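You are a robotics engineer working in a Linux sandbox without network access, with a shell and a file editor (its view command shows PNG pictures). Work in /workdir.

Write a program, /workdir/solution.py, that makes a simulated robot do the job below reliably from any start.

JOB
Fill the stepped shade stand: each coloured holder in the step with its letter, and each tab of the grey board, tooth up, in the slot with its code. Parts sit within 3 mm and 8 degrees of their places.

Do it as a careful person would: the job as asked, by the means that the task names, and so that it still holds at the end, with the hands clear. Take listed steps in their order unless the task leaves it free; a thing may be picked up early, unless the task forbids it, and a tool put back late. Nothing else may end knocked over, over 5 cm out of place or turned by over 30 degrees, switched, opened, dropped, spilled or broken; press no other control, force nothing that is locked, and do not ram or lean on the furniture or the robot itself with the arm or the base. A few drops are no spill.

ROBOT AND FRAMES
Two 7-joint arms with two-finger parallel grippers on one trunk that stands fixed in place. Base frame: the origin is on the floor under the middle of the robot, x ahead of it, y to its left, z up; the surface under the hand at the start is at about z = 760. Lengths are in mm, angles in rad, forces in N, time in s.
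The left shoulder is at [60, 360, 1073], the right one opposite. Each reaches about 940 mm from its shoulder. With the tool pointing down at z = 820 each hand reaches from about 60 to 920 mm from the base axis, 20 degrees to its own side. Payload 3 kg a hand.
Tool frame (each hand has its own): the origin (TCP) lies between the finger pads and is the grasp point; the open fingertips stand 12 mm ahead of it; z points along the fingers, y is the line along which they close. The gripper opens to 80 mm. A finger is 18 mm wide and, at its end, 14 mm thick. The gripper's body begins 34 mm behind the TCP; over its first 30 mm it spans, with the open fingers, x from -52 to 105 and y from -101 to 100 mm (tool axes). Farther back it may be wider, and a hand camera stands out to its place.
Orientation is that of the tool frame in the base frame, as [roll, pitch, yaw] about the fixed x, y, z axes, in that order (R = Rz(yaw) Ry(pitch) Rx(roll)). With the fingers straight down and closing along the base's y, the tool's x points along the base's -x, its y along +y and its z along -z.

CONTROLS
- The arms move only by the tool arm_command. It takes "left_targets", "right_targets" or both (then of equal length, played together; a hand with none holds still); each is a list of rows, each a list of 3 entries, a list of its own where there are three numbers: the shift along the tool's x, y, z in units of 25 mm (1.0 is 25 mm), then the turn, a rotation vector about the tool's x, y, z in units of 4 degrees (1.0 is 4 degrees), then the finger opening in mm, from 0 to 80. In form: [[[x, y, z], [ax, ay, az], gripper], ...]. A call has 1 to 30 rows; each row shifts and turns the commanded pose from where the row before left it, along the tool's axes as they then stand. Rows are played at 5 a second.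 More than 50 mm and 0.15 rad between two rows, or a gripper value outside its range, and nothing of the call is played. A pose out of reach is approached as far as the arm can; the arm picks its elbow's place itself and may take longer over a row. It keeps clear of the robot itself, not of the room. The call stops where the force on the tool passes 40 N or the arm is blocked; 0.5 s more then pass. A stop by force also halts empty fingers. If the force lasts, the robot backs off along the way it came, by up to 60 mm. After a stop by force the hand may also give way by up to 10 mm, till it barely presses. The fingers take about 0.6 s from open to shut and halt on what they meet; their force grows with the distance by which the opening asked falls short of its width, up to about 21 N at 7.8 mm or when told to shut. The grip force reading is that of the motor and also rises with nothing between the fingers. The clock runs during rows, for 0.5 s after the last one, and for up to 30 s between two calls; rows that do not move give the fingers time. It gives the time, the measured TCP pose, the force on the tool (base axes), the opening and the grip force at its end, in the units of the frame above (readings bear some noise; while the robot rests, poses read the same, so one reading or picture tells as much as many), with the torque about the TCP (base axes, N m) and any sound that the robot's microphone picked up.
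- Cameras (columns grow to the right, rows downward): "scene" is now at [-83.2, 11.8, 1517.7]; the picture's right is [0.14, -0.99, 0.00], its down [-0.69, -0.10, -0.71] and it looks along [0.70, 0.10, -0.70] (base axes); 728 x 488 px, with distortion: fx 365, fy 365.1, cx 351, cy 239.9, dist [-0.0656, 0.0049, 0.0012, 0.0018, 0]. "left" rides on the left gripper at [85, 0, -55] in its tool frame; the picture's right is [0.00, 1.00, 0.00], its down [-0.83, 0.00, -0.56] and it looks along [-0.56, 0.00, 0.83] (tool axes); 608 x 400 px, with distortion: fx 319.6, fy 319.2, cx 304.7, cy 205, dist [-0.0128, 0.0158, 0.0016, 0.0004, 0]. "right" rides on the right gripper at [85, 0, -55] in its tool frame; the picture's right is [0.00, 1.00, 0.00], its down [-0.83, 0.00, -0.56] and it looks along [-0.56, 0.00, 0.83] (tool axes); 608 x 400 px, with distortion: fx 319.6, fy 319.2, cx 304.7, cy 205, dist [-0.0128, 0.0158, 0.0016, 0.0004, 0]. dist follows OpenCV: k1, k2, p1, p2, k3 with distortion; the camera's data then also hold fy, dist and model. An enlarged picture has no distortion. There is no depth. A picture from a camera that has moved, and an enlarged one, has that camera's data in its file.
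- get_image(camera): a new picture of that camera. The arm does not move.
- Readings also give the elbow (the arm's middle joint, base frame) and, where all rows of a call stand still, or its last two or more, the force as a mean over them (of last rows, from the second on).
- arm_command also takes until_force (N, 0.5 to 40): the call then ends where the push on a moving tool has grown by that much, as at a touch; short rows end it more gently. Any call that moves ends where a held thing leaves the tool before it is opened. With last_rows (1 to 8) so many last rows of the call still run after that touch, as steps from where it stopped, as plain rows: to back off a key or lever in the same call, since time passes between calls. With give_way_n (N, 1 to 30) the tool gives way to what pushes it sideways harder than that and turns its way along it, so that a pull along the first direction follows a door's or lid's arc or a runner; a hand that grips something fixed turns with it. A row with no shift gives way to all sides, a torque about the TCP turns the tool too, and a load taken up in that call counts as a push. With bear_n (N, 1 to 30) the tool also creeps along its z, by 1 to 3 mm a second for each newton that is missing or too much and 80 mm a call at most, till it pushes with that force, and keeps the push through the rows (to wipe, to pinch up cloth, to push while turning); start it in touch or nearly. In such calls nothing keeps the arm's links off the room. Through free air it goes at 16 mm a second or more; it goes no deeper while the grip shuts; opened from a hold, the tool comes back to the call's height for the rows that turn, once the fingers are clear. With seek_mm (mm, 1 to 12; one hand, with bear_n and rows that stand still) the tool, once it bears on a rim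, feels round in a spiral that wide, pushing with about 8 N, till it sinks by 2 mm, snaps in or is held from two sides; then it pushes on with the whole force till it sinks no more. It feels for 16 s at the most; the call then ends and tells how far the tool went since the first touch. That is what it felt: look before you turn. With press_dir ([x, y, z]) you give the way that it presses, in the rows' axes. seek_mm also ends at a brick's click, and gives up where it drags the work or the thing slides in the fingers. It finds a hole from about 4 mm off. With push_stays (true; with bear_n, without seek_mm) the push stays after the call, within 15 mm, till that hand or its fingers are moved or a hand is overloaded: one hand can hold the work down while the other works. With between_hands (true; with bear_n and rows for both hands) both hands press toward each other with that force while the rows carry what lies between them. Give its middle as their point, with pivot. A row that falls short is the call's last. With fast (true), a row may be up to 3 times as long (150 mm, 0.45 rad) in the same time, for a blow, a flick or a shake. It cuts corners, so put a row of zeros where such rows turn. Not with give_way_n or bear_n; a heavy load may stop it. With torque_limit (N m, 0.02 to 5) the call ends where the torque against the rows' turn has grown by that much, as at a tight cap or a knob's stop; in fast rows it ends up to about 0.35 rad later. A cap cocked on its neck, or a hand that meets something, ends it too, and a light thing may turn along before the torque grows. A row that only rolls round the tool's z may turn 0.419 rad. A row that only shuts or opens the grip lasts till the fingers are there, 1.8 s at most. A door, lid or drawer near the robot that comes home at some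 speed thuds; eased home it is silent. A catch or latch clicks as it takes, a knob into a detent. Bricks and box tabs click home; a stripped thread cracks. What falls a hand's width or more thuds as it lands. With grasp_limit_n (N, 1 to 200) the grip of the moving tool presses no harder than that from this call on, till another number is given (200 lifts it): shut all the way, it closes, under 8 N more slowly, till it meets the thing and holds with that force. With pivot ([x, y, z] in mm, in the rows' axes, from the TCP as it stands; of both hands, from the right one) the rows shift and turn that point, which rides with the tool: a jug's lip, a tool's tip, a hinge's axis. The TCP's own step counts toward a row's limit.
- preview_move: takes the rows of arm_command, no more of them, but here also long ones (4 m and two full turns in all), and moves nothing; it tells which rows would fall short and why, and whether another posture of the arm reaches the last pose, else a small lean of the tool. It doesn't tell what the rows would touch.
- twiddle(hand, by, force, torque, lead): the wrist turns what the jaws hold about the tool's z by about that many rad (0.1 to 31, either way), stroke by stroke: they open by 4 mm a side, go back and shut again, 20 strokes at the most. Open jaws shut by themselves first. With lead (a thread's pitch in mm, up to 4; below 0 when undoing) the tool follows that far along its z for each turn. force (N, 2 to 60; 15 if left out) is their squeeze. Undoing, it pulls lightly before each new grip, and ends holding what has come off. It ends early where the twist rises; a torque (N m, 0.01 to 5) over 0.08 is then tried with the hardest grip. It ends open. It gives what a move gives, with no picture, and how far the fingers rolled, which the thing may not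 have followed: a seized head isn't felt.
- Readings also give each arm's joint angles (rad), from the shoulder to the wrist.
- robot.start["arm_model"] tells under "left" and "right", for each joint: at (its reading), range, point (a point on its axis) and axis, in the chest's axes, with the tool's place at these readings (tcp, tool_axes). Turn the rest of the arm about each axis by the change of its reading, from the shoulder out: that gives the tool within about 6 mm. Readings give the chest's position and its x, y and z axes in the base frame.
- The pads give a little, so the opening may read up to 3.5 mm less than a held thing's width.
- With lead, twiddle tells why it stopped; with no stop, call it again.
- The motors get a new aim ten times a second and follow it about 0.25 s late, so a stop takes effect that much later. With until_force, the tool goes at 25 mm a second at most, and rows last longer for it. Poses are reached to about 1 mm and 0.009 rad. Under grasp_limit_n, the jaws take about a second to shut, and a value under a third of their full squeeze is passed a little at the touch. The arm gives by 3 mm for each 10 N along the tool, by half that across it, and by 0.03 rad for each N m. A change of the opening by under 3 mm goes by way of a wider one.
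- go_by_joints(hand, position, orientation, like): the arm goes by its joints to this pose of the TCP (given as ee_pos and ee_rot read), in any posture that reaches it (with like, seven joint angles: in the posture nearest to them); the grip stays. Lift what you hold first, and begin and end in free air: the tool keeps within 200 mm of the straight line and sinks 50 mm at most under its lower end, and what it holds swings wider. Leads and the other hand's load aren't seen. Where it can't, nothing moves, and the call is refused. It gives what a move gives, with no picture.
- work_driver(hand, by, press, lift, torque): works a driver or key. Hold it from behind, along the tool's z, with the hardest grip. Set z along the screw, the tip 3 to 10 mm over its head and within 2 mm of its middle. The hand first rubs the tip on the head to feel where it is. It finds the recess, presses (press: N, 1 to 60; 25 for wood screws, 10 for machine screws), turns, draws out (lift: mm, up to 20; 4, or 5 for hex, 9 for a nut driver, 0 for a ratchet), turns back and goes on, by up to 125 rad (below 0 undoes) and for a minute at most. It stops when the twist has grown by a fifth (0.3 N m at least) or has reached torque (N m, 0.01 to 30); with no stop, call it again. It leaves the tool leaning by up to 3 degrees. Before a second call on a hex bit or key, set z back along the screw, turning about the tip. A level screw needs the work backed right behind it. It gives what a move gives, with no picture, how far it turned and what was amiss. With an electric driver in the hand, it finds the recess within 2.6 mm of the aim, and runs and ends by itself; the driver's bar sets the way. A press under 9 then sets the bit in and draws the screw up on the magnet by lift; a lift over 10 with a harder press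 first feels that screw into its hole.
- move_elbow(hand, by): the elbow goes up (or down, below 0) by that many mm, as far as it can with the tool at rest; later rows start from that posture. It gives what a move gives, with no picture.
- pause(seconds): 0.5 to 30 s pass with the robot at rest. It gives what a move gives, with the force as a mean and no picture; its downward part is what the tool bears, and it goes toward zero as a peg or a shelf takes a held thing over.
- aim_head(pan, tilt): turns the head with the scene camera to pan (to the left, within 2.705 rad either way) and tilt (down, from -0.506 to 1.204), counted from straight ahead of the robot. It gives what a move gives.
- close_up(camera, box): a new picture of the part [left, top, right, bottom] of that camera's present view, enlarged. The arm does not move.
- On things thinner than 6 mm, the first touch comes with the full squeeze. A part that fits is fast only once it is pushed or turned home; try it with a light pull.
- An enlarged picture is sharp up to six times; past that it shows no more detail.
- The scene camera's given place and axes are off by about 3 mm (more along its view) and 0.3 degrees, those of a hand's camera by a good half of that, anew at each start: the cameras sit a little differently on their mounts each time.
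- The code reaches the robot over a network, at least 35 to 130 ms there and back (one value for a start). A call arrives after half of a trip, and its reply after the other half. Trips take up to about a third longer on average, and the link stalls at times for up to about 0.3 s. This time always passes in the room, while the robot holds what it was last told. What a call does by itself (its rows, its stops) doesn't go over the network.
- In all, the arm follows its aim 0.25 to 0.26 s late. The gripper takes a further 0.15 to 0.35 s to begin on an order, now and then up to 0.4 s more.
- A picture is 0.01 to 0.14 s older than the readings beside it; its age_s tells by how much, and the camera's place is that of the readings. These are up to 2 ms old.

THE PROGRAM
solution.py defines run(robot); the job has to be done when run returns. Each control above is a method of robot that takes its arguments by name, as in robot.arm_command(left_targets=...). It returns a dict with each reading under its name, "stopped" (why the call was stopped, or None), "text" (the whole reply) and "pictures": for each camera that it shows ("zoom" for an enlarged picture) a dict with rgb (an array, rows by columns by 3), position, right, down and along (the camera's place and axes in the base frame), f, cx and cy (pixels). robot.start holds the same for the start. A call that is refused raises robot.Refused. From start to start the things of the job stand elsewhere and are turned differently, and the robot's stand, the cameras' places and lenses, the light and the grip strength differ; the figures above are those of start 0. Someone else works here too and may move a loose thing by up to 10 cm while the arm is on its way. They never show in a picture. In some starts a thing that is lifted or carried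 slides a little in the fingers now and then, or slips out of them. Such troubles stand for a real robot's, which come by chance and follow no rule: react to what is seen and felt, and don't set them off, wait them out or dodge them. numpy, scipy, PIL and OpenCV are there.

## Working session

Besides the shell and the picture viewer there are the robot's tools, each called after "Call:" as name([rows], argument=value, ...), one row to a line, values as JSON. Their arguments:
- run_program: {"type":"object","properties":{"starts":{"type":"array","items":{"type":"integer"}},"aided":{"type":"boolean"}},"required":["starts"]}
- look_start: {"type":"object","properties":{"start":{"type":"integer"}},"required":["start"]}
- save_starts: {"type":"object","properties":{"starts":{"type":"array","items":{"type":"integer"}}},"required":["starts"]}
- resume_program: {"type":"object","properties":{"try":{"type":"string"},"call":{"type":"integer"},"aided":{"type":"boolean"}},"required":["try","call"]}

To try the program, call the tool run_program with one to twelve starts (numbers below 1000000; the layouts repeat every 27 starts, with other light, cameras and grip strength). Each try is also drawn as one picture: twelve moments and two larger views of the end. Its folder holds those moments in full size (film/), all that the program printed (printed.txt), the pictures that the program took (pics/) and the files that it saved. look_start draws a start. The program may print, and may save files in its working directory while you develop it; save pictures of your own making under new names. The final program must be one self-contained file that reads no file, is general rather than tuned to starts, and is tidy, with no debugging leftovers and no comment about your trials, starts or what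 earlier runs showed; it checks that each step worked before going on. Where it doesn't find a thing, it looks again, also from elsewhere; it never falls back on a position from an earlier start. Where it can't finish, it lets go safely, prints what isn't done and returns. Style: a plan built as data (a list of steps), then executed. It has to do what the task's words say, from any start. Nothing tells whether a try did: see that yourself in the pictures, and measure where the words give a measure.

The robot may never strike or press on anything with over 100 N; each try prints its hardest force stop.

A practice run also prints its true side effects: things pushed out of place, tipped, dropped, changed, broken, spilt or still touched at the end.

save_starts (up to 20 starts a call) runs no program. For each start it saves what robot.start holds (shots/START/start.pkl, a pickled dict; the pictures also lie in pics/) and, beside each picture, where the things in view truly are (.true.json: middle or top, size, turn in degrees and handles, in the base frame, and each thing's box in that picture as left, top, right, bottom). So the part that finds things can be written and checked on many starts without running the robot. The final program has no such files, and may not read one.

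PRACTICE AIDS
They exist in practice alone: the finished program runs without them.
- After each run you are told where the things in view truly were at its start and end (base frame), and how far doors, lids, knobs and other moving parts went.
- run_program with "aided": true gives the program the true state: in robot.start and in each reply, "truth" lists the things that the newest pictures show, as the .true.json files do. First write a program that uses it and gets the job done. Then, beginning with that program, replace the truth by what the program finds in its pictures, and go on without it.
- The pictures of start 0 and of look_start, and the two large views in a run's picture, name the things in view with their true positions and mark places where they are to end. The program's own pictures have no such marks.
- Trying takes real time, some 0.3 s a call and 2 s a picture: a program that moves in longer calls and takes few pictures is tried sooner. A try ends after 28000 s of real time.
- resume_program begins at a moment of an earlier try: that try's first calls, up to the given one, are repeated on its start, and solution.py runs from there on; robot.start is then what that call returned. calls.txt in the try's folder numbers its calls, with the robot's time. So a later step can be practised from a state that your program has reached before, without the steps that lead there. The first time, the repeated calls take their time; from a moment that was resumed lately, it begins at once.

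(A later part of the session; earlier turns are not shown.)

```bash
cd /workdir; sed -n 70,265p src/2_vision.py
```

```text
        seen[seen] = ~blocked(points[seen], self.eye, self.solids + list(solids))
        return seen

    def covered(self):
        """Which pixels are taken up by the solids, or nearly so."""
        mask = np.zeros(self.rgb.shape[:2], np.uint8)
        for frame, boxes in self.solids:
            for box in boxes:
                corners = self.project(place(frame, corners_of(box)))
                cv2.fillConvexPoly(mask, cv2.convexHull(np.int32(corners)), 1)
        return cv2.dilate(mask, np.ones((25, 25))) > 0

    def read(self, points, image=None):
        """The image values at a two-dimensional array of points."""
        return sample(self.rgb if image is None else image, self.project(points))

    def edge_points(self, shape, frame):
        """The shape's visible edge points, their pixels and the edges' directions there."""
        points = place(frame, shape.points)
        pixels = self.project(points)
        along = self.project(points + shape.tangents @ frame[:3, :3].T) - pixels
        length = norm(along, axis=1)
        seen = self.shows(points, [(frame, shape.boxes)])
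        seen &= length > 0.25 * self.pixels_per_mm(frame[:3, 3])
        return points[seen], pixels[seen], along[seen] / length[seen, None]


def sample(image, pixels):
    pixels = pixels.astype(np.float32)
    return cv2.remap(image, pixels[..., 0], pixels[..., 1], cv2.INTER_LINEAR,
                     borderMode=cv2.BORDER_REPLICATE)


def across(along):
    return np.c_[-along[:, 1], along[:, 0]]


# ---------------------------------------------------------------------------- fitting shapes

Fit = namedtuple("Fit", "frame support")
EDGE_CONTRAST = 4.0


def nearest_edges(view, pixels, along, reach):
    """How far across each edge point the picture shows an edge (NaN where it shows none)."""
    steps = np.arange(-reach - 1, reach + 1.01, 0.5)
    lines = pixels[:, None] + steps[None, :, None] * across(along)[:, None]
    profile = np.mean([sample(view.tone, lines + k * along[:, None]) for k in range(-2, 3)], 0)
    slope, steps = norm(profile[:, 2:] - profile[:, :-2], axis=2), steps[2:-2]
    before, here, after = slope[:, :-2], slope[:, 1:-1], slope[:, 2:]
    peaks = (here >= after) & (here > before) & (here > EDGE_CONTRAST)
    merit = peaks * np.sqrt(here) * np.exp(-(steps / reach) ** 2)
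    best = np.arange(len(pixels)), merit.argmax(1)
    bend = np.minimum((before - 2 * here + after)[best], -1e-6)
    return np.where(peaks[best], steps[best[1]] + 0.25 * (before - after)[best] / bend, np.nan)


def fit_shape(shape, frame, views, doubt, reaches=(2.0, 1.2, 0.8)):
    """Moves the shape onto the edges in the views; support is the share of edges then found.

    doubt says how far it may move: mm along and degrees about its own axes. reaches are the
    search distances of the rounds, in mm.
    """
    doubt = np.r_[doubt[:3], np.radians(doubt[3:])]
    moved = np.zeros(6)
    for reach in np.repeat(reaches, 2):
        normal, pull = np.diag(doubt ** -2.0), -moved / doubt ** 2
        hits = []
        for view in views:
            points, pixels, along = view.edge_points(shape, frame)
            if len(points) < 4:
                continue
            scale = view.pixels_per_mm(place(frame, shape.centre))
            window = max(2.0, reach * scale)
            miss = nearest_edges(view, pixels, along, window)
            hits.append(abs(miss) < max(1.0, 0.45 * scale))
            found = ~np.isnan(miss)
            points, miss, normals = points[found], miss[found], across(along[found])
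            local = place(inv(view.frame), points)
            in_camera = np.c_[normals, -(normals * local[:, :2]).sum(1) / local[:, 2]]
            in_part = (in_camera * view.focal / local[:, 2:]) @ view.frame[:3, :3].T @ frame[:3, :3]
            rows = np.c_[in_part, np.cross(place(inv(frame), points) - shape.centre, in_part)]
            weight = 1 / (1 + (3 * miss / window) ** 2) ** 2 / max(1.0, len(points) / 60)
            normal += rows.T @ (rows * weight[:, None])
            pull += rows.T @ (miss * weight)
        if not hits:
            return Fit(frame, 0.0)
        step = np.linalg.solve(normal, pull)
        moved += step
        frame = frame @ about(shape.centre, motion_of(step))
    return Fit(frame, np.concatenate(hits).mean())


def search_shape(shape, frame, view, motions, doubt, blur=0.8, tries=4):
    """Tries the frame moved by each of the motions, and fits the shape from the best few."""
    points, _, along = view.edge_points(shape, frame)
    if len(points) < 4:
        return Fit(frame, 0.0)
    every = max(1, len(points) // 200)
    pixels, (x, y) = view.project(place_all(motions, points[::every])), along[::every].T
    sigma = max(0.8, round(2 * blur * view.pixels_per_mm(place(frame, shape.centre))) / 2)
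    xx, xy, yy = np.moveaxis(sample(edge_field(view, sigma), pixels), -1, 0)
    merit = (((xx - yy) * (y * y - x * x) - 4 * xy * x * y) * view.inside(pixels)).sum(1)
    fits = []
    for _ in range(tries):
        best = merit.argmax()
        fits.append(fit_shape(shape, motions[best] @ frame, [view], doubt, blur * np.array((2.2, 1.4, 0.9))))
        merit[norm(pixels - pixels[best], axis=2).mean(1) < 2 * sigma] = -np.inf
    return max(fits, key=lambda fit: fit.support)


@functools.lru_cache(maxsize=4)
def edge_field(view, sigma):
    """The blurred directions of a picture's edges, with weak and strong ones counting alike."""
    dx, dy = (cv2.Sobel(view.tone, cv2.CV_32F, *order) / 8 for order in ((1, 0), (0, 1)))
    field = np.dstack([(dx * dx).sum(2), (dx * dy).sum(2), (dy * dy).sum(2)])
    field /= (field[..., 0] + field[..., 2] + (1.5 * EDGE_CONTRAST) ** 2)[..., None]
    return cv2.GaussianBlur(field, (0, 0), sigma)


def desk_motions(centre, slides, yaws=(0,), lifts=(0,)):
    """All combinations of shifts along the desk, turns about the centre, and lifts."""
    turns = [about(centre, turn("z", yaw)) for yaw in yaws]
    shifts = [shift(*xyz) for xyz in itertools.product(slides, slides, lifts)]
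    return (np.array(shifts)[:, None] @ np.array(turns)[None]).reshape(-1, 4, 4)


# ---------------------------------------------------------------------------- colour and print

HUES = {"A": 5.0, "B": 52.0, "C": 208.0}


def colourfulness(rgb, white, letter):
    """How much each pixel looks like the colour that goes with a letter, from 0 to 1."""
    hue, saturation, value = np.moveaxis(
        cv2.cvtColor((rgb / white * white.mean()).astype(np.float32), cv2.COLOR_RGB2HSV), -1, 0)
    off = abs((hue - HUES[letter] + 180) % 360 - 180)
    width, palest, deepest = {"A": (13, 0.3, 0.8), "B": (14, 0.1, 1.1), "C": (18, 0.14, 0.7)}[letter]
    return (np.clip((width - off) / 5, 0, 1) * np.clip((saturation - palest) / 0.1, 0, 1)
            * np.clip((deepest - saturation) / 0.1 + 0.5, 0, 1) * np.clip(value / 15 - 1.5, 0, 1))


def colour_letter_costs(colour, white):
    """How far a colour's hue lies from that of each letter, in degrees."""
    hue = cv2.cvtColor(np.float32([[colour / white]]), cv2.COLOR_RGB2HSV)[0, 0, 0]
    return np.array([abs((hue - HUES[letter] + 180) % 360 - 180) for letter in LETTERS])


def likeness(a, b):
    a, b = a - a.mean(), b - b.mean()
    return float((a * b).sum() / (norm(a) * norm(b) + 1e-6))


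def facing(view, frame, face):
    """The cosine of the angle at which the camera sees a face."""
    ray = view.eye - place(frame, face.middle)
    return frame[:3, :3] @ np.cross(face.right, face.up) @ ray / norm(ray)


def print_match(letter, frame, view):
    """How well the holder's print, and its blank faces, agree with the view; 1 is best."""
    total = weights = 0.0
    for face, ink in HOLDER_FACES[letter]:
        weight = facing(view, frame, face)
        points = place(frame, face_points(face))
        seen = view.shows(points[::2, ::2].reshape(-1, 3)) if weight > 0.25 else np.zeros(1)
        if seen.mean() < 0.2:
            continue
        blur = PRINT_SCALE * max(0.4, 0.8 / view.pixels_per_mm(frame[:3, 3]))
        shade, ink = (
            (cv2.GaussianBlur(image, (0, 0), blur) - cv2.GaussianBlur(image, (0, 0), 20))[::2, ::2]
            .ravel()[seen] for image in (np.log(view.read(points).mean(2) + 8), ink))
        match = likeness(-shade, ink) if ink.any() else 0.7 - min(1.2, shade.std() / 0.12)
        total += match * weight * seen.sum()
        weights += weight * seen.sum()
    return total / weights if weights else 0.0


def code_matches(frame, view, white):
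    """How well a tab's print and colour band agree with each of the codes."""
    side = 1 if facing(view, frame, tab_face(1, TAB_CODE_Z, 15)) > 0 else -1
    wide = tab_face(side, TAB_CODE_Z, 15)._replace(height=10)
    dark = -view.read(place(frame, face_points(wide))).mean(2)
    band = tab_face(side, np.mean(TAB_BAND), 4)._replace(height=6)
    colour = np.median(view.read(place(frame, face_points(band))).reshape(-1, 3), 0)
    hue_cost = dict(zip(LETTERS, np.minimum(colour_letter_costs(colour, white) / 100, 0.3)))
    return np.array([
        cv2.matchTemplate(dark, cv2.GaussianBlur(TAB_INK[code], (0, 0), 1.2),
                          cv2.TM_CCOEFF_NORMED).max() - hue_cost[code[0]] for code in CODES])


# ---------------------------------------------------------------------------- searching the desk

class Chart:
    """A grid over the desk, onto which pictures are laid flat."""
```

```bash
cd /workdir; cat src/3_arms.py src/4_planning.py src/5_parts_handling.py
```

```text
# ---------------------------------------------------------------------------- the arms

SIDES = {"left": 1, "right": -1}
CAMERA_MOUNT = frame_of((85, 0, -55), [(0, 1, 0), (-0.8275, 0, -0.5614), (-0.5614, 0, 0.8275)])
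FINGER_TIP = 12.0
HAND_BOXES = np.array([block(22, 101, -42, -34), block(32, 101, -100, -42), block(12, 18, -75, -35, -42),
                       block(19, 16, -78, -36, 89), block(22, 16, -95, -52, 52)], float)
FINGER_BOXES = np.array([((-9, 0, -6), (9, 14.5, FINGER_TIP)), ((-10, 3, -12), (10, 19, -6)),
                         ((-10, 6, -18), (10, 23, -12)), ((-11, 6, -34), (11, 27.5, -18))], float)
HAND_SKIN = np.vstack([skin(box, 6.0) for box in HAND_BOXES])
FINGER_SKIN = np.vstack([skin(box, 3.0) for box in FINGER_BOXES])
UNDERSIDE = np.array([(np.cos(a) * np.sin(b), np.sin(a) * np.sin(b), -np.cos(b))
                      for b, count in ((0, 1), (0.4, 7), (0.8, 12), (1.2, 16), (1.57, 16))
                      for a in np.arange(count) * 2 * np.pi / count])
ROW_LIMIT = 30
PACE = 45.0
STRAIGHTEST_ELBOW = 0.68


def both_fingers(points, opening):
    moved = points + (0, opening / 2, 0)
    return np.concatenate([moved, moved * (1, -1, 1)])


def gripper_boxes(opening):
    return np.concatenate([HAND_BOXES, np.sort(both_fingers(FINGER_BOXES, opening), axis=1)])


class Kinematics:
    """An arm's joints and bulk. Postures keep the third joint at zero, so the elbow is up."""

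    def __init__(self, start, side):
        model = start["arm_model"][side]
        chest = frame_of(start["chest position"], start["chest axes"])
        self.rest, self.limits = np.array(model["at"]), np.array(model["range"])
        self.limits = self.limits + (0.12, -0.12)
        self.limits[3, 0], self.limits[5, 0] = STRAIGHTEST_ELBOW, 0.25
        self.pivots, self.axes = place(chest, model["point"]), model["axis"] @ chest[:3, :3].T
        self.axes /= norm(self.axes, axis=1, keepdims=True)
        self.tool = chest @ frame_of(model["tcp"], model["tool_axes"])
        self.twists = np.zeros((7, 4, 4))
        self.twists[:, :3, :3] = np.cross(np.eye(3), self.axes[:, None])
        self.twists[:, :3, 3] = np.cross(self.pivots, self.axes)
        wrist = self.pivots[4]
        back = self.axes[4] * np.sign(self.axes[4] @ (self.pivots[3] - wrist))
        inward = -SIDES[side] * self.axes[5]
        self.forearm = np.array([np.r_[wrist + a * back + b * inward, radius] for a, b, radius in (
            (0, 0, 56), (0, 75, 56), (70, 75, 48), (140, 45, 52), (210, 10, 58), (280, 0, 60), (350, 0, 62))])
        self.wrist = np.array([(0, 0, -150, 70), (0, 0, -207, 56), (0, 0, -235, 50)], float)

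    def links(self, postures):
        """For each joint, how the link behind it has moved from the rest posture."""
        angles = (postures - self.rest).T[..., None, None]
        twists = self.twists[:, None]
        turns = np.eye(4) + np.sin(angles) * twists + (1 - np.cos(angles)) * (twists @ twists)
        return np.array(list(itertools.accumulate(turns, np.matmul)))

    def tools(self, postures):
        return self.links(postures)[-1] @ self.tool

    def solve(self, goals):
        """A posture for each tool frame, and whether it really gets there."""
        postures = np.tile((0.0, 0.5, 0.0, 1.6, 0.0, 1.1, 0.0), (len(goals), 1))
        postures[:, 0] = np.arctan2(*(goals[:, :2, 3] - self.pivots[0, :2]).T[::-1]) * self.axes[0, 2]
        left_over = inv(self.tools(postures)) @ goals
        postures[:, 6] = (self.axes[6] @ self.tool[:3, 2]) * np.arctan2(
            left_over[:, 1, 0] - left_over[:, 0, 1], left_over[:, 0, 0] + left_over[:, 1, 1])
        for _ in range(16):
            links = self.links(postures)
            tools = links[-1] @ self.tool
            axes = np.einsum("jnab,jb->nja", links[..., :3, :3], self.axes)
            pivots = np.einsum("jnab,jb->nja", links[..., :3, :], np.c_[self.pivots, np.ones(7)])
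            effect = np.dstack([np.cross(axes, tools[:, None, :3, 3] - pivots) / 300, axes])
            effect[:, 2] = 0
            error = np.c_[(goals - tools)[:, :3, 3] / 300,
                          np.cross(tools[:, :3, :3], goals[:, :3, :3], axis=1).sum(2) / 2]
            step = np.linalg.solve(effect @ effect.transpose(0, 2, 1) + 1e-3 * np.eye(7),
                                   effect @ error[..., None])[..., 0]
            postures += step / np.maximum(1, abs(step).max(1, keepdims=True) / 0.4)
        middle = self.limits.mean(1)
        postures = (postures - middle + np.pi) % (2 * np.pi) - np.pi + middle
        within = ((postures > self.limits[:, 0]) & (postures < self.limits[:, 1])).all(1)
        return postures, within & (abs(self.tools(postures) - goals)[:, :3].max((1, 2)) < 0.1)

    def underside(self, postures):
        """Points on the lower surface of forearm and wrist."""
        links = self.links(postures)
        balls = [place_all(frames, spheres[:, :3])[:, :, None] + spheres[:, 3:, None] * UNDERSIDE
                 for frames, spheres in ((links[4], self.forearm), (links[-1] @ self.tool, self.wrist))]
        return np.concatenate(balls, 1).reshape(len(postures), -1, 3)


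class Arm:
    """One arm with its gripper and camera."""

    def __init__(self, robot, side):
        self.robot, self.side = robot, side
        self.model = Kinematics(robot.start, side)
        self.lens = Lens(robot.start["pictures"][side])
        self.read(robot.start)
        self.aim, self.opening = self.pose, 80.0

    def read(self, reply):
        self.pose = shift(*reply[self.side + "_ee_pos"])
        self.pose[:3, :3] = Rotation.from_euler("xyz", reply[self.side + "_ee_rot"]).as_matrix()
        self.posture = np.array(reply[self.side + "_joint angles"])
        self.width = float(np.clip(reply[self.side + "_gripper_width"], 0, 80))
        self.force = np.array(reply[self.side + "_force"])

    def rows_through(self, goals, pace):
        """Rows that lead straight from goal to goal, each with the frame that it ends in."""
        at = self.aim
        for goal in goals:
            distance, angle = gap(at, goal)
            count = int(max(distance / pace, angle / 7.5)) + 1
            stride, twist = (goal - at)[:3, 3] / count, rotation_of(inv(at) @ goal) / count
            for _ in range(count):
                row = [(stride @ at[:3, :3] / 25).tolist(), (np.degrees(twist) / 4).tolist(), self.opening]
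                at = shift(*stride) @ at @ spin(twist)
                yield row, at

    def play(self, goals, pace=PACE, wait=0, **options):
        """Moves through the goals and then waits some rows; gives why it stopped early, if it did."""
        steps = list(self.rows_through(list(goals) + [goals[-1]] * wait, pace))
        for first in range(0, len(steps), ROW_LIMIT):
            rows, ends = zip(*steps[first:first + ROW_LIMIT])
            reply = self.robot.arm_command(**{self.side + "_targets": list(rows)}, **options)
            self.read(reply)
            distance, angle = gap(self.pose, ends[-1])
            stopped = reply["stopped"] or ("the arm fell short" if distance > 7 or angle > 3 else None)
            lost_track = stopped or "out of reach" in reply["text"]
            self.aim = self.pose if lost_track else blend(ends[-1], self.pose, 0.25)
            if stopped:
                return stopped
        return None

    def move(self, goals, **options):
        stopped = self.play(goals, **options)
        if stopped:
            raise Trouble(f"the {self.side} arm stopped: {stopped}")

    def settle(self, goal, point, pace=8.0):
        """Goes to a goal nearby, correcting until a point of the tool is where the goal has it."""
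        for share in (1.0, 0.8, 0.6, 0.6):
            if norm(place(self.pose, point) - place(goal, point)) < 0.65 and gap(self.pose, goal)[1] < 0.5:
                return
            self.move([blend(self.pose, goal, share) @ inv(self.pose) @ self.aim], pace=pace, wait=1)

    def set_fingers(self, opening):
        self.opening = opening
        self.play([self.aim])

    def raise_elbow(self):
        if abs(self.posture[2]) > 0.3:
            self.read(self.robot.move_elbow(hand=self.side, by=300))
            self.aim = self.pose

    def look(self, points=None):
        """A picture from the hand's camera, enlarged around the points if any are given."""
        camera = self.pose @ CAMERA_MOUNT
        picture = self.robot.close_up(camera=self.side, box=self.lens.box_around(camera, points))
        fingers = self.pose, gripper_boxes(self.width)[len(HAND_BOXES):]
        return View(picture["pictures"]["zoom"], self.lens, camera, [fingers])


# ---------------------------------------------------------------------------- planning moves

# Beside the board, from here back and from this height up, a bench has its lamps and shelves.
ROOF_X, ROOF_Y, ROOF_Z = -25.0, 325.0, 1150.0
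SAMPLES_PER_ROW = 4


class Terrain:
    """How high everything on the desk reaches, and the room that this leaves for an arm."""

    def __init__(self, chart, ground, board, solids):
        self.chart, self.board = chart, board
        tops = np.zeros_like(ground)
        boxes = [place(frame, corners_of(box)) for frame, boxes in solids for box in boxes]
        for corners in sorted(boxes, key=lambda corners: corners[:, 2].max()):
            footprint = cv2.convexHull(chart.cells(corners)[:, ::-1].copy())
            cv2.fillConvexPoly(tops, footprint, corners[:, 2].max())
        self.heights = {0: np.maximum(ground, tops)}

    def room(self, points, margin):
        """For each set of points, its least height over all that lies within the margin of it."""
        if margin not in self.heights:
            disc = cv2.getStructuringElement(cv2.MORPH_ELLIPSE, (2 * margin + 1,) * 2)
            self.heights[margin] = cv2.dilate(self.heights[0], disc)
        return (points[..., 2] - self.chart.value(self.heights[margin], points, DESK_Z)).min(-1)

    def under_roof(self, underside):
        x, y, _ = np.moveaxis(place(inv(self.board), underside), -1, 0)
        return ~((x > ROOF_X) & (abs(y) > ROOF_Y) & (underside[..., 2] + 60 > ROOF_Z)).any(-1)

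    def strain(self, model, tools, openings, spare=0):
        """How unwelcome each tool frame is; infinite if out of reach or touching something."""
        strain = np.full(len(tools), np.inf)
        chosen = np.flatnonzero(tools[:, 2, 2] < 0.1)
        if len(chosen):
            postures, reached = model.solve(tools[chosen])
            chosen, postures = chosen[reached], postures[reached]
        if len(chosen):
            underside = model.underside(postures)
            fingers = np.array([place(tools[k], both_fingers(FINGER_SKIN, openings[k])) for k in chosen])
            bulk = np.hstack([place_all(tools[chosen], HAND_SKIN), underside])
            free = (self.room(fingers, 1 + spare) > 0.4 + spare) & (self.room(bulk, 4 + spare) > 2 + spare)
            close = 2.0 * (self.room(bulk, 12 + spare) < 7 + spare) + (self.room(fingers, 4 + spare) < 0.4)
            slack = np.minimum(postures - model.limits[:, 0], model.limits[:, 1] - postures)
            stretched = np.maximum(0, 1 - slack / 0.3).sum(1)
            strain[chosen] = np.where(free & self.under_roof(underside), close + 2 * stretched, np.inf)
        return strain

    def route(self, model, keys, carried):
        """Frames that lead through the keys and over all that is in the way, and a cost for them.

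        carried are the points of the fingers and their load, in the tool's frame.
        """
        postures = sweep(model, keys)
        tools, underside = model.tools(postures), model.underside(postures)
        points = np.hstack([place_all(tools, np.vstack([HAND_SKIN, carried])), underside])
        lacking = ndimage.maximum_filter1d(12 - self.room(points, 10), 2 * SAMPLES_PER_ROW + 1)
        lifts = arch_over(np.maximum(lacking[::SAMPLES_PER_ROW], 0))
        frames = [raised(tool, lift) for tool, lift in zip(tools[::SAMPLES_PER_ROW], lifts)]
        postures, reached = model.solve(np.array(frames))
        unfit = ~(reached & self.under_roof(model.underside(postures)))
        pauses = [2 if lift > 15 else 1 for lift in lifts[[0, -1]]]
        frames = frames[:1] * pauses[0] + frames[1:-1] + frames[-1:] * pauses[1]
        return frames[int(lifts[0] == 0):] + [keys[-1]], lifts.max() + 300 * unfit.mean() + 200 * unfit.any()

    def viewpoint(self, model, target, offset, yaw):
        """The cost and the tool frame of a look at the target, from about target + offset."""
        slides = spread(0.6, 0.15)
        strays = np.array([(x, y, 0) for x in slides for y in slides])
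        eyes = target + offset + strays * norm(offset)
        rays = target + (eyes - target)[:, None] * np.linspace(0.15, 1, 60)[:, None]
        eye_costs = 9 * norm(strays, axis=1) + 6 * (self.room(rays, 0) < 0)
        rolls = np.array([turn("z", roll) @ inv(CAMERA_MOUNT) for roll in range(0, 360, 15)])
        tools = (np.array([aimed(eye, target) for eye in eyes])[:, None] @ rolls).reshape(-1, 4, 4)
        twist = abs((heading(tools[:, :2, 1].T) - 90 - yaw + 180) % 360 - 180)
        costs = np.repeat(eye_costs, len(rolls)) + 2 * np.arccos(-tools[:, 2, 2]) ** 2 + twist / 90
        for batch in np.array_split(costs.argsort(), len(costs) // 100):
            total = costs[batch] + self.strain(model, tools[batch], np.full(len(batch), 80), spare=14)
            if total.min() < np.inf:
                return total.min(), tools[batch[total.argmin()]]
        return np.inf, None


def aimed(eye, target):
    """A camera frame at the eye that looks at the target."""
    along = (target - eye) / norm(target - eye)
    right = np.cross(along, (1, 0, 0.5))
    right /= norm(right)
    return frame_of(eye, [right, np.cross(along, right), along])


def sweep(model, keys):
    """Postures that lead by the joints, at an even pace, through the key frames."""
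    postures = model.solve(np.array(keys))[0]

    def between(shares):
        return np.transpose([np.interp(shares, range(len(keys)), joint) for joint in postures.T])

    shares = np.linspace(0, len(keys) - 1, 37)
    tools = model.tools(between(shares))
    rows = np.cumsum([0] + [max(distance / (0.85 * PACE), angle / 7, 1e-6)
                            for distance, angle in map(gap, tools, tools[1:])])
    samples = np.linspace(0, rows[-1], SAMPLES_PER_ROW * (int(rows[-1]) + 1) + 1)
    return between(np.interp(samples, rows, shares))


def arch_over(values):
    """The lowest curve without dips that lies over the values."""
    arch = values.copy()
    for i, j in itertools.combinations(range(len(values)), 2):
        arch[i:j + 1] = np.maximum(arch[i:j + 1], np.linspace(values[i], values[j], j + 1 - i))
    return arch


def cheapest_chain(leg_costs):
    """The nodes on the cheapest way from the first node to the last, or None if there is none."""
    totals, before = dijkstra(np.where(np.isinf(leg_costs), 0, leg_costs), indices=0, return_predecessors=True)
    chain = [len(leg_costs) - 1]
    while np.isfinite(totals[-1]) and chain[0] != 0:
        chain.insert(0, before[chain[0]])
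    return chain if chain[0] == 0 else None


# ---------------------------------------------------------------------------- how the parts are handled

class Thing:
    """frame is where the thing was last seen, or None while that is unknown."""

    def __init__(self, name, shape):
        self.name, self.shape, self.frame = name, shape, None

    def __str__(self):
        return self.name

    def middle(self, frame=None):
        return place(self.frame if frame is None else frame, self.shape.centre)

    def offset_from(self, frame):
        return norm(self.middle() - self.middle(frame)), gap(self.frame, frame)[1]

    def surroundings(self, frame=None):
        corners = self.shape.centre + 1.25 * (self.shape.corners - self.shape.centre)
        return place(self.frame if frame is None else frame, corners)


class Part(Thing):
    """A thing that is carried. sighting is the last close view of it where it lies."""

    def __init__(self, name, shape, code):
        super().__init__(f"{name} {code}", shape)
        self.code, self.sighting = code, None

    def levelled(self):
        """The frame that the part rolls into when level fingers close on it."""
        along, first, second = np.roll(self.frame[2, :3], -self.long_axis)
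        roll = np.degrees(np.arctan2(first, second)) if abs(along) < 0.7 else 0.0
        return self.frame @ about(self.shape.centre, turn("xyz"[self.long_axis], 45 - (roll + 45) % 90))


# A way to hold a part: the tool's frame in the part's, the part's width there, the finger
# openings for taking and for leaving it, and how much it is disliked.
Grip = namedtuple("Grip", "frame width taking leaving cost")

# A place for a part: the thing that carries it, its frame on that, and how deep it goes in.
Berth = namedtuple("Berth", "carrier local depth")


def holder_grips():
    for roll, flip, offset, lean, depth in itertools.product(
            (0, 90, 180, 270), (-90, 90), (0, -20, 20, -37, 37), spread(45, 15), (6, 8, 15)):
        if depth == 15 or roll == 0:
            rise = 12 * np.cos(np.radians(lean)) + 9 * abs(np.sin(np.radians(lean))) - depth
            frame = (shift(*HOLDER.centre) @ turn("y", roll) @ shift(0, offset, 12 + rise)
                     @ turn("x", lean) @ turn("z", flip) @ DOWN)
            yield Grip(frame, 24.0, 38.0, 31.0, abs(offset) / 30 + abs(lean) / 15 + 2 * (depth < 8))


def tab_grips():
    """Grips on the flat of the handle and, less liked, across its edges."""
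    for flip, lean in itertools.product((0, 180), spread(30, 7.5)):
        for height in (37.5, 39.5):
            frame = shift(z=height - abs(lean) / 12) @ turn("x", lean) @ turn("z", flip - 90) @ DOWN
            yield Grip(frame, 3.0, 26.0, 17.0, abs(lean) / 12 + (height - 37.5) / 2)
        frame = shift(z=46) @ turn("y", lean) @ turn("z", flip) @ DOWN
        yield Grip(frame, 9.6, 17.0, 16.0, 2.5 + abs(lean) / 12)


class Holder(Part):
    long_axis, grips = 1, list(holder_grips())
    drop, tolerance = 2.5, (2.0, 3.0)
    viewing_offsets = [(-60, 0, 165)]
    least_support = 0.6

    def __init__(self, letter):
        super().__init__("holder", HOLDER, letter)

    def refit(self, frame, view, reach=6.0):
        return refit_holder(self.code, frame, view, reach)

    def refit_held(self, frame, view):
        return fit_shape(HOLDER, frame, [view], (1, 3, 3, 4, 2, 0.5), reaches=(3.0, 2.0, 1.2, 0.8))


class Tab(Part):
    long_axis, grips = 2, list(tab_grips())
    drop, tolerance = 2.5, (3.0, 7.0)
    viewing_offsets = [(-110, 0, 125), (110, 0, 125)]
    least_support = 0.6

    def __init__(self, code):
        super().__init__("tab", TAB, code)

    def refit(self, frame, view, reach=3.0):
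        motions = desk_motions(self.middle(frame), spread(reach, 1))
        return search_shape(TAB, frame, view, motions, (0.7, 0.7, 1, 2, 2, 2), blur=0.6, tries=2)

    def refit_held(self, frame, view):
        return fit_shape(TAB, frame, [view], (0.7, 0.7, 0.4, 1, 1, 0.5), reaches=(1.2, 0.8))
```

```bash
cd /workdir; cat src/6_job.py
```

```text
# ---------------------------------------------------------------------------- the job

HOVER = 45.0

# Looks in the board's frame, for the left arm and mirrored for the right: (target, eye, tool yaw).
SURVEY = [((0, 380, 60), (-230, 520, 330), -30), ((50, 250, 70), (-230, 250, 330), 0),
          ((80, 270, 80), (-40, 110, 340), 40), ((120, 270, 60), (120, 110, 340), 60),
          ((160, 90, 40), (130, 270, 340), -80)]
CALIBRATION = [((32, 0, 22), (150, 30, 230), -165), ((32, 0, 22), (32, 10, 260), -100),
               ((32, 0, 22), (10, 120, 230), -80), ((32, 0, 22), (-90, 0, 230), 0)]


class Job:
    """What is known of the desk, and the steps that get the job done."""

    def __init__(self, robot):
        self.robot = robot
        self.arms = [Arm(robot, side) for side in SIDES]
        self.scene_lens = Lens(robot.start["pictures"]["scene"])
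        self.scene_camera = camera_frame(robot.start["pictures"]["scene"])
        self.board, self.stand = Thing("the board", BOARD), Thing("the stand", STAND)
        self.holders = {letter: Holder(letter) for letter in LETTERS}
        self.tabs = {code: Tab(code) for code in CODES}
        self.sockets = [Berth(self.board, shift(x, y), SOCKET_DEPTH) for x, y in SOCKETS]
        self.homes = {tab: Berth(self.holders[code[0]], shift(SLOT_X, SLOT_Y[code[1]], HOLDER_HEIGHT - SLOT_DEPTH), SLOT_DEPTH)
                      for code, tab in self.tabs.items()}
        self.chart = self.ground = None
        self.busy_arm = self.held = self.grip = None
        self.survey_views = []

    # ------------------------------------------------------------------------ what is where

    def on_board(self, points):
        return place(self.board.frame, points)

    def parts(self):
        return [*self.holders.values(), *self.tabs.values()]

    def solids(self, without=None):
        return [(thing.frame, thing.shape.boxes) for thing in [self.board, self.stand, *self.parts()]
                if thing.frame is not None and thing is not without]

    def terrain(self, without=None):
        return Terrain(self.chart, self.ground, self.board.frame, self.solids(without))

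    @staticmethod
    def frame_in(berth):
        return berth.carrier.frame @ berth.local

    def sits_in(self, part, berth):
        return (part.frame is not None and berth.carrier.frame is not None
                and np.less(part.offset_from(self.frame_in(berth)), part.tolerance).all())

    def at_home(self, part):
        return part in self.homes and self.sits_in(part, self.homes[part])

    def relocate(self, thing, frame):
        """Notes a thing's new frame; the parts that sit in it have gone along."""
        for part in self.parts():
            berths = [self.homes[part]] + (self.sockets if isinstance(part, Tab) else [])
            if any(berth.carrier is thing and self.sits_in(part, berth) for berth in berths):
                self.relocate(part, frame @ inv(thing.frame) @ part.frame)
        thing.frame = frame

    def stops_for(self, part):
        """Free places where the part can be put down, to be taken up again in another way."""
        if isinstance(part, Tab):
            return [socket for socket in self.sockets
                    if not any(self.sits_in(tab, socket) for tab in self.tabs.values())]
        rests = [(12, np.eye(4)), (50, turn("x", 90)), (50, turn("x", -90))]
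        frames = [shift(-52 if y else -70, y, height) @ turn("z", yaw) @ rest @ shift(*-HOLDER.centre)
                  for y in (0, -135, 135) for yaw in range(0, 360, 45) for height, rest in rests]
        terrain = self.terrain(part)
        return [Berth(self.board, frame, 0.0) for frame in frames
                if terrain.room(place(self.board.frame @ frame, HOLDER.skin), 6) > -1
                and place(frame, HOLDER.corners)[:, 0].min() > -BOARD_HALF[0] - 4]

    # ------------------------------------------------------------------------ moving about

    @staticmethod
    def parking_place(arm):
        side = SIDES[arm.side]
        return shift(360, 450 * side, 940) @ turn("z", -45 * side) @ DOWN

    def travel(self, arm, goal, opening=None):
        """Takes an arm through free air to the goal; the other arm makes way first."""
        if self.busy_arm not in (None, arm):
            self.park()
        self.busy_arm = arm
        arm.raise_elbow()
        opening = arm.width if opening is None else opening
        carried = np.vstack([both_fingers(FINGER_SKIN, width) for width in (arm.width, opening)])
        if self.held:
            carried = np.vstack([carried, place(inv(self.grip.frame), self.held.shape.skin)])
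        terrain = self.terrain(self.held)
        routes = [terrain.route(arm.model, [arm.aim, goal], carried)]
        for x, y in [(-60, 60)] if self.held else [(-190, 140), (-60, 60)]:
            if min(cost for _, cost in routes) > 90:
                hub = self.on_board((x, y * SIDES[arm.side], 0))
                hub[2] = max(DESK_Z + 130, min(arm.aim[2, 3], goal[2, 3]))
                turning = [shift(*hub - frame[:3, 3]) @ frame for frame in (arm.aim, goal)]
                routes.append(terrain.route(arm.model, [arm.aim, *turning, goal], carried))
                note("detour", np.array([cost for _, cost in routes]))
        if not self.held:
            arm.opening = opening
        arm.move(min(routes, key=lambda route: route[1] + 2 * len(route[0]))[0], wait=1)

    def park(self):
        if self.busy_arm:
            self.travel(self.busy_arm, self.parking_place(self.busy_arm))
            self.busy_arm = None

    # ------------------------------------------------------------------------ looking

    def overview(self, points=None):
        """A picture from the head, enlarged around the points if any are given."""
        self.park()
        reply = self.robot.close_up(camera="scene", box=self.scene_lens.box_around(self.scene_camera, points))
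        picture = reply["pictures"]["zoom"]
        return View(picture, self.scene_lens, camera_frame(picture))

    def desk_overview(self):
        return self.overview(self.on_board(corners_of(block(200, 400, 0, 200, 50))))

    def watch(self, target, offsets, points=None, arms=None, yaw=-45, subject=None):
        """A picture of the target from a hand's camera, taken from about one of the offsets."""
        terrain = self.terrain(subject)
        choices = []
        for arm, offset in itertools.product(arms or self.arms, offsets):
            offset = self.board.frame[:3, :3] @ offset
            cost, tool = terrain.viewpoint(arm.model, target, offset, yaw * SIDES[arm.side])
            choices.append((cost + 3 * (arm is not self.busy_arm), arm, tool))
        cost, arm, tool = min(choices, key=lambda choice: choice[0])
        if tool is None:
            raise Trouble("no hand can get to look there")
        note("watch", arm.side, target, cost, tool[:3, 3], heading(tool[:, 1]) - 90, np.degrees(np.arccos(-tool[2, 2])))
        self.travel(arm, tool, opening=80.0)
        return arm.look(points)

    def watch_from(self, arm, look, points=None):
        target, eye = np.multiply(look[:2], (1, SIDES[arm.side], 1))
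        return self.watch(self.on_board(target), [eye - target], points, [arm], look[2])

    def for_seeing(self, thing, view):
        """The view, told which other things may hide the thing."""
        view = copy.copy(view)
        view.solids = view.solids + self.solids(thing)
        return view

    def check_carrier(self, thing, view, reach=3.0):
        """Brings the frame of the board, the stand or a seated holder up to date."""
        fit = refit_level(thing.shape, thing.frame, self.for_seeing(thing, view), reach)
        note("carrier", thing, fit.support, thing.middle(fit.frame) - thing.middle(), heading((inv(thing.frame) @ fit.frame)[:, 0]))
        if fit.support < 0.55:
            raise Trouble(f"{thing} is not where it was")
        self.relocate(thing, fit.frame)

    def inspect(self, part):
        """Has a close look at a part where it is thought to be, and finds it anew if it is not there."""
        if part.frame is not None:
            view = self.watch(part.middle(), part.viewing_offsets, part.surroundings(), subject=part)
            if isinstance(part, Holder) and self.at_home(part):
                self.check_carrier(self.stand, view, reach=6)
            part.sighting = self.for_seeing(part, view)
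            fit = part.refit(part.frame, part.sighting)
            note("inspect", part, fit.support, part.middle(fit.frame) - part.middle(), np.degrees(rotation_of(inv(part.frame) @ fit.frame)))
            part.frame = fit.frame if fit.support > part.least_support else None
            if isinstance(part, Holder) and self.at_home(part):
                part.frame = self.frame_in(self.homes[part])
                self.check_carrier(part, view)
        if part.frame is None:
            self.search_holder(part) if isinstance(part, Holder) else self.search_tab(part)

    def search_views(self):
        """Ever new sets of pictures of the desk, first from the head and then from the hands."""
        yield [self.desk_overview()]
        for arm in self.arms:
            yield [self.watch_from(arm, look) for look in SURVEY[1:]]

    def search_holder(self, holder, first_views=()):
        chart = Chart(self.on_board((50, 0, 0)), 220, 460, 3.0)
        tried = []
        for views in itertools.chain(first_views, self.search_views()):
            for merit, x, y, yaw in guess_holder(holder.code, views, chart):
                spot = np.array([x, y, DESK_Z + 18])
                note("guess", holder, merit, spot)
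                if any(norm(spot - other) < 25 for other in tried):
                    continue
                tried.append(spot)
                try:
                    view = self.watch(spot, [(-60, 0, 190)], spot + corners_of(block(65, 65, 0, 0)))
                except Trouble:
                    continue
                holder.sighting = self.for_seeing(holder, view)
                for _, x, y, yaw in guess_holder(holder.code, [view], Chart(spot, 130, 130, 3.0))[:1]:
                    fit = fit_holder(holder.code, x, y, yaw, DESK_Z + 3, holder.sighting)
                    note("search", holder, fit.support, holder.middle(fit.frame), np.degrees(rotation_of(fit.frame)))
                    if fit.support > holder.least_support:
                        holder.frame = fit.frame
                        return
        raise Trouble(f"{holder} is nowhere to be seen")

    def search_tab(self, tab):
        raise Trouble(f"{tab} is nowhere to be seen")

    # ------------------------------------------------------------------------ handling

    def legs_home(self, part):
        """The cheapest series of (arm, grip, berth) that takes the part to its place."""
        terrain = self.terrain(part)
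        frames, _, taking, leaving, dislike = map(np.array, zip(*part.grips))
        dislike = 6 + np.concatenate([dislike + 0.5 * (arm is not self.busy_arm) for arm in self.arms])

        def strains(frame, openings):
            return np.concatenate([terrain.strain(arm.model, frame @ frames, openings) for arm in self.arms])

        berths = [self.homes[part]]
        departures = [strains(part.levelled(), taking) + dislike]
        arrivals = [strains(raised(self.frame_in(berths[0]), part.drop), leaving)]
        if np.isinf(departures[0]).all() or np.isinf(arrivals[0]).all():
            raise Trouble(f"no hand has room to take {part} or to put it in")
        if np.isinf(departures[0] + arrivals[0]).all():
            berths = self.stops_for(part) + berths
            at_stops = [strains(self.frame_in(stop), taking) for stop in berths[:-1]]
            departures, arrivals = departures + [strain + dislike for strain in at_stops], at_stops + arrivals
        costs = np.array(departures)[:, None] + np.array(arrivals)[None]
        chain = cheapest_chain(np.pad(costs.min(2), ((0, 1), (1, 0)), constant_values=np.inf))
        if chain is None:
            raise Trouble(f"{part} cannot be brought to its place from where it lies")
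        choices = [divmod(costs[a, b - 1].argmin(), len(frames)) for a, b in zip(chain, chain[1:])]
        return [(self.arms[arm], part.grips[grip], berths[b - 1]) for (arm, grip), b in zip(choices, chain[1:])]

    def check_hold(self, arm):
        if not -0.5 - 0.3 * min(self.grip.width, 10) < arm.width - self.grip.width < 1.5:
            raise Trouble(f"{self.held} is not properly between the fingers")

    def pick(self, arm, part, grip):
        self.travel(arm, raised(part.levelled() @ grip.frame, HOVER), grip.taking)
        view = self.for_seeing(part, arm.look(part.surroundings()))
        fit = part.refit(part.frame, view, reach=3)
        note("hover", part, fit.support, part.middle(fit.frame) - part.middle(), np.degrees(rotation_of(inv(part.frame) @ fit.frame)))
        if fit.support < 0.5 or np.greater(part.offset_from(fit.frame), (5, 9)).any():
            self.inspect(part)
            raise Trouble(f"{part} has moved")
        if isinstance(part, Holder):
            fit = fit_shape(HOLDER, fit.frame, [view, part.sighting], HOLDER_DOUBT)
            note("both", part, fit.support, part.middle(fit.frame), np.degrees(rotation_of(fit.frame)))
            part.frame = fit.frame
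        tool = part.levelled() @ grip.frame
        arm.move([tool @ inv(arm.pose) @ arm.aim], pace=5, until_force=6)
        arm.settle(tool, (0, 0, 0))
        arm.set_fingers(0.0)
        x, _, z = place(inv(tool), arm.pose[:3, 3])
        self.held, self.grip = part, grip._replace(frame=grip.frame @ shift(x, 0, z))
        note("gripped", part, arm.width, x, z, arm.force)
        self.check_hold(arm)
        arm.move([raised(arm.aim, height) for height in (4, 9, 16, 28, HOVER)])
        self.check_hold(arm)

    def put(self, arm, berth):
        part = self.held
        self.travel(arm, raised(self.frame_in(berth) @ self.grip.frame, berth.depth + 10))
        self.check_hold(arm)
        part.frame = arm.pose @ inv(self.grip.frame)
        view = arm.look(np.vstack([part.surroundings(), part.surroundings(raised(part.frame, -30))]))
        fit = part.refit_held(part.frame, self.for_seeing(part, view))
        note("held", part, arm.width, fit.support, part.middle(fit.frame) - part.middle(), np.degrees(rotation_of(inv(part.frame) @ fit.frame)))
        if fit.support > 0.5:
            part.frame = fit.frame
            self.grip = self.grip._replace(frame=inv(fit.frame) @ arm.pose)
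        if berth.depth:
            self.check_carrier(berth.carrier, view)
        goal = self.frame_in(berth) @ self.grip.frame
        fingers = place(goal, both_fingers(FINGER_SKIN, self.grip.leaving))
        drop = max(part.drop if berth.depth else 1.0, 2.0 - self.terrain(part).room(fingers, 1))
        above = max(berth.depth, drop) + 2.5
        arm.settle(raised(goal, above), inv(self.grip.frame)[:3, 3])
        note("settled", drop, (arm.pose @ inv(self.grip.frame) - raised(self.frame_in(berth), above))[:3, 3])
        stopped = arm.play([raised(arm.aim, drop - (arm.pose - goal)[2, 3])], pace=2.5, until_force=4)
        note("entered", bool(stopped), (arm.pose @ inv(self.grip.frame) - self.frame_in(berth))[:3, 3], arm.force, arm.width)
        if stopped and (arm.pose - goal)[2, 3] > max(drop + 1, berth.depth - 1.5):
            arm.move([raised(arm.aim, 8)])
            raise Trouble(f"{part} does not go in")
        self.let_go(arm)
        part.frame = self.frame_in(berth)

    def let_go(self, arm):
        part, self.held = self.held, None
        part.frame = arm.pose @ inv(self.grip.frame)
        arm.set_fingers(self.grip.leaving)
        arm.move([raised(arm.aim, height) for height in (5, 12, 25, HOVER)])

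    def recover(self):
        """Frees the hand after a step went wrong."""
        arm = self.busy_arm
        if self.held:
            part = self.held
            self.let_go(arm)
            part.frame = None

    # ------------------------------------------------------------------------ the steps

    def clear_view(self):
        """Takes both arms to the side, keeping their height until they are off the desk."""
        for arm in self.arms:
            goal = self.parking_place(arm)
            arm.move([raised(goal, max(0.0, arm.pose[2, 3] - goal[2, 3])), goal])

    def find_board(self):
        for guess in guess_board(self.overview()):
            view = self.overview(place(guess, 1.3 * BOARD_WITH_STAND.corners))
            fit = fit_board(guess, view)
            if fit.support > 0.5:
                self.board.frame = self.stand.frame = fit.frame
                self.scene_lens.white = board_white(view, fit.frame)
                self.chart = Chart(self.on_board((60, 0, 0)), 400, 620, 1.0)
                over_desk = place(inv(fit.frame), self.chart.at(DESK_Z))[..., 0] > -BOARD_HALF[0] - 30
                self.ground = np.float32(DESK_Z + over_desk * (TALLEST - 10))
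                return
        raise Trouble("the stand is not in view")

    def map_desk(self):
        from_afar = self.board.frame
        views = [self.desk_overview()] + [self.watch_from(arm, look) for arm in self.arms for look in SURVEY]
        fit = max((refit_board(from_afar, view) for view in views[3::5]), key=lambda fit: fit.support)
        note("near", fit.support, (fit.frame - from_afar)[:3, 3])
        if fit.support > 0.5:
            self.board.frame = self.stand.frame = fit.frame
            self.scene_lens.seat = inv(views[0].given) @ fit.frame @ inv(from_afar) @ views[0].frame
        chart = Chart(self.chart.xy.mean((0, 1)), 396, 618, 6.0)
        heights = clutter_heights(chart, views, self.board.frame)
        x, y, _ = np.moveaxis(place(inv(self.board.frame), chart.at(DESK_Z)), -1, 0)
        heights[(heights < 55) | (x < -BOARD_HALF[0]) | ((x < BOARD_HALF[0]) & (abs(y) < BOARD_HALF[1]))] = 0
        self.ground = np.float32(DESK_Z + chart.value(heights, self.chart.xy, 0))
        self.survey_views = views
        note("map", np.save("heights.npy", heights))

    def calibrate_cameras(self):
        stand = self.on_board(corners_of(block(62, 120, 20, 20, 32)))
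        views = [self.watch_from(arm, look, stand) for arm in self.arms[::-1] for look in CALIBRATION]
        board = self.board.frame = self.stand.frame = calibrate(self.board.frame, views)
        for view in views:
            view.lens.white = board_white(view, board)
        letters = step_letters(views[-1], board, views[-1].lens.white)
        if letters is None:
            raise Trouble("the letters of the steps are not clear")
        for letter, (x, z) in zip(letters, STEPS):
            self.homes[self.holders[letter]] = Berth(self.stand, shift(x, 0, z), POCKET_DEPTH)
        note("board", board[:3, 3], heading(board[:, 0]), letters)

    def read_tabs(self):
        frames, matches = np.array([self.frame_in(socket) for socket in self.sockets]), []
        for group in np.split(frames, 2):
            points = place_all(group, corners_of(block(8, 10, 0, TAB_LENGTH))).reshape(-1, 3)
            view = self.watch(points.mean(0), [(-150, 0, 160), (150, 0, 160)], points)
            matches += [code_matches(frame, view, view.lens.white) for frame in group]
        matches = np.array(matches)
        sockets, codes = linear_sum_assignment(-matches)
        note("codes", [CODES[k] for k in codes], matches[sockets, codes], (matches.argmax(1) == codes).all())
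        if matches[sockets, codes].min() < 0.4:
            raise Trouble("the codes of the tabs are not clear")
        for frame, code in zip(frames, codes):
            self.tabs[CODES[code]].frame = frame

    def find_holder(self, letter):
        self.search_holder(self.holders[letter], [self.survey_views])

    def install(self, part):
        if part.frame is None:
            self.inspect(part)
        for _ in range(4):
            if self.at_home(part):
                return
            legs = self.legs_home(part)
            arm, grip, berth = legs[0]
            note("leg", part, len(legs), arm.side, grip.frame[:3, 3], grip.frame[:3, 2], grip.width, berth.local[:3, 3])
            self.pick(arm, part, grip)
            self.put(arm, berth)
            self.inspect(part)
        raise Trouble(f"{part} does not stay in its place")

    def seat_holder(self, letter):
        self.install(self.holders[letter])

    def urgency(self, tab):
        """Tabs that are held by their edges go first, while the slots beside theirs are empty."""
        try:
            legs = self.legs_home(tab) if tab.frame is not None else []
        except Trouble:
            legs = []
        return (-len(legs), legs[-1][1].width, legs[0][0] is self.busy_arm) if legs else (-np.inf,)

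    def insert_tab(self, letter):
        """Puts one more tab into the holder."""
        if not self.at_home(self.holders[letter]):
            raise Trouble(f"holder {letter} is not in its step")
        waiting = [tab for code, tab in self.tabs.items() if code[0] == letter and not self.at_home(tab)]
        if waiting:
            self.install(max(waiting, key=self.urgency))


Step = namedtuple("Step", "title action arguments needed")

PLAN = [
    Step("clear the view", Job.clear_view, (), True),
    Step("find the stand", Job.find_board, (), True),
    Step("map the desk", Job.map_desk, (), True),
    Step("calibrate the hand cameras", Job.calibrate_cameras, (), True),
    Step("read the tabs", Job.read_tabs, (), True),
    *[Step(f"find holder {letter}", Job.find_holder, (letter,), False) for letter in LETTERS],
    *[Step(f"seat holder {letter}", Job.seat_holder, (letter,), False) for letter in LETTERS],
    *[Step(f"put a tab into holder {letter}", Job.insert_tab, (letter,), False) for letter in LETTERS for _ in SLOT_Y],
    Step("clear the hands", Job.park, (), False),
]
ATTEMPTS = 3


def attempt(job, step):
    for _ in range(ATTEMPTS):
        try:
            step.action(job, *step.arguments)
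            return True
        except (Trouble, job.robot.Refused) as trouble:
            print(f"{step.title}: {trouble}")
            note("TROUBLE", step.title, trouble)
            job.recover()
    return False


def run(robot):
    job = Job(robot)
    for step in PLAN:
        note("STEP", step.title)
        if not attempt(job, step) and step.needed:
            break
    undone = [part.name for part in job.parts() if not job.at_home(part)]
    print("Not in place: " + ", ".join(undone) if undone else "All holders and tabs are in their places.")
```

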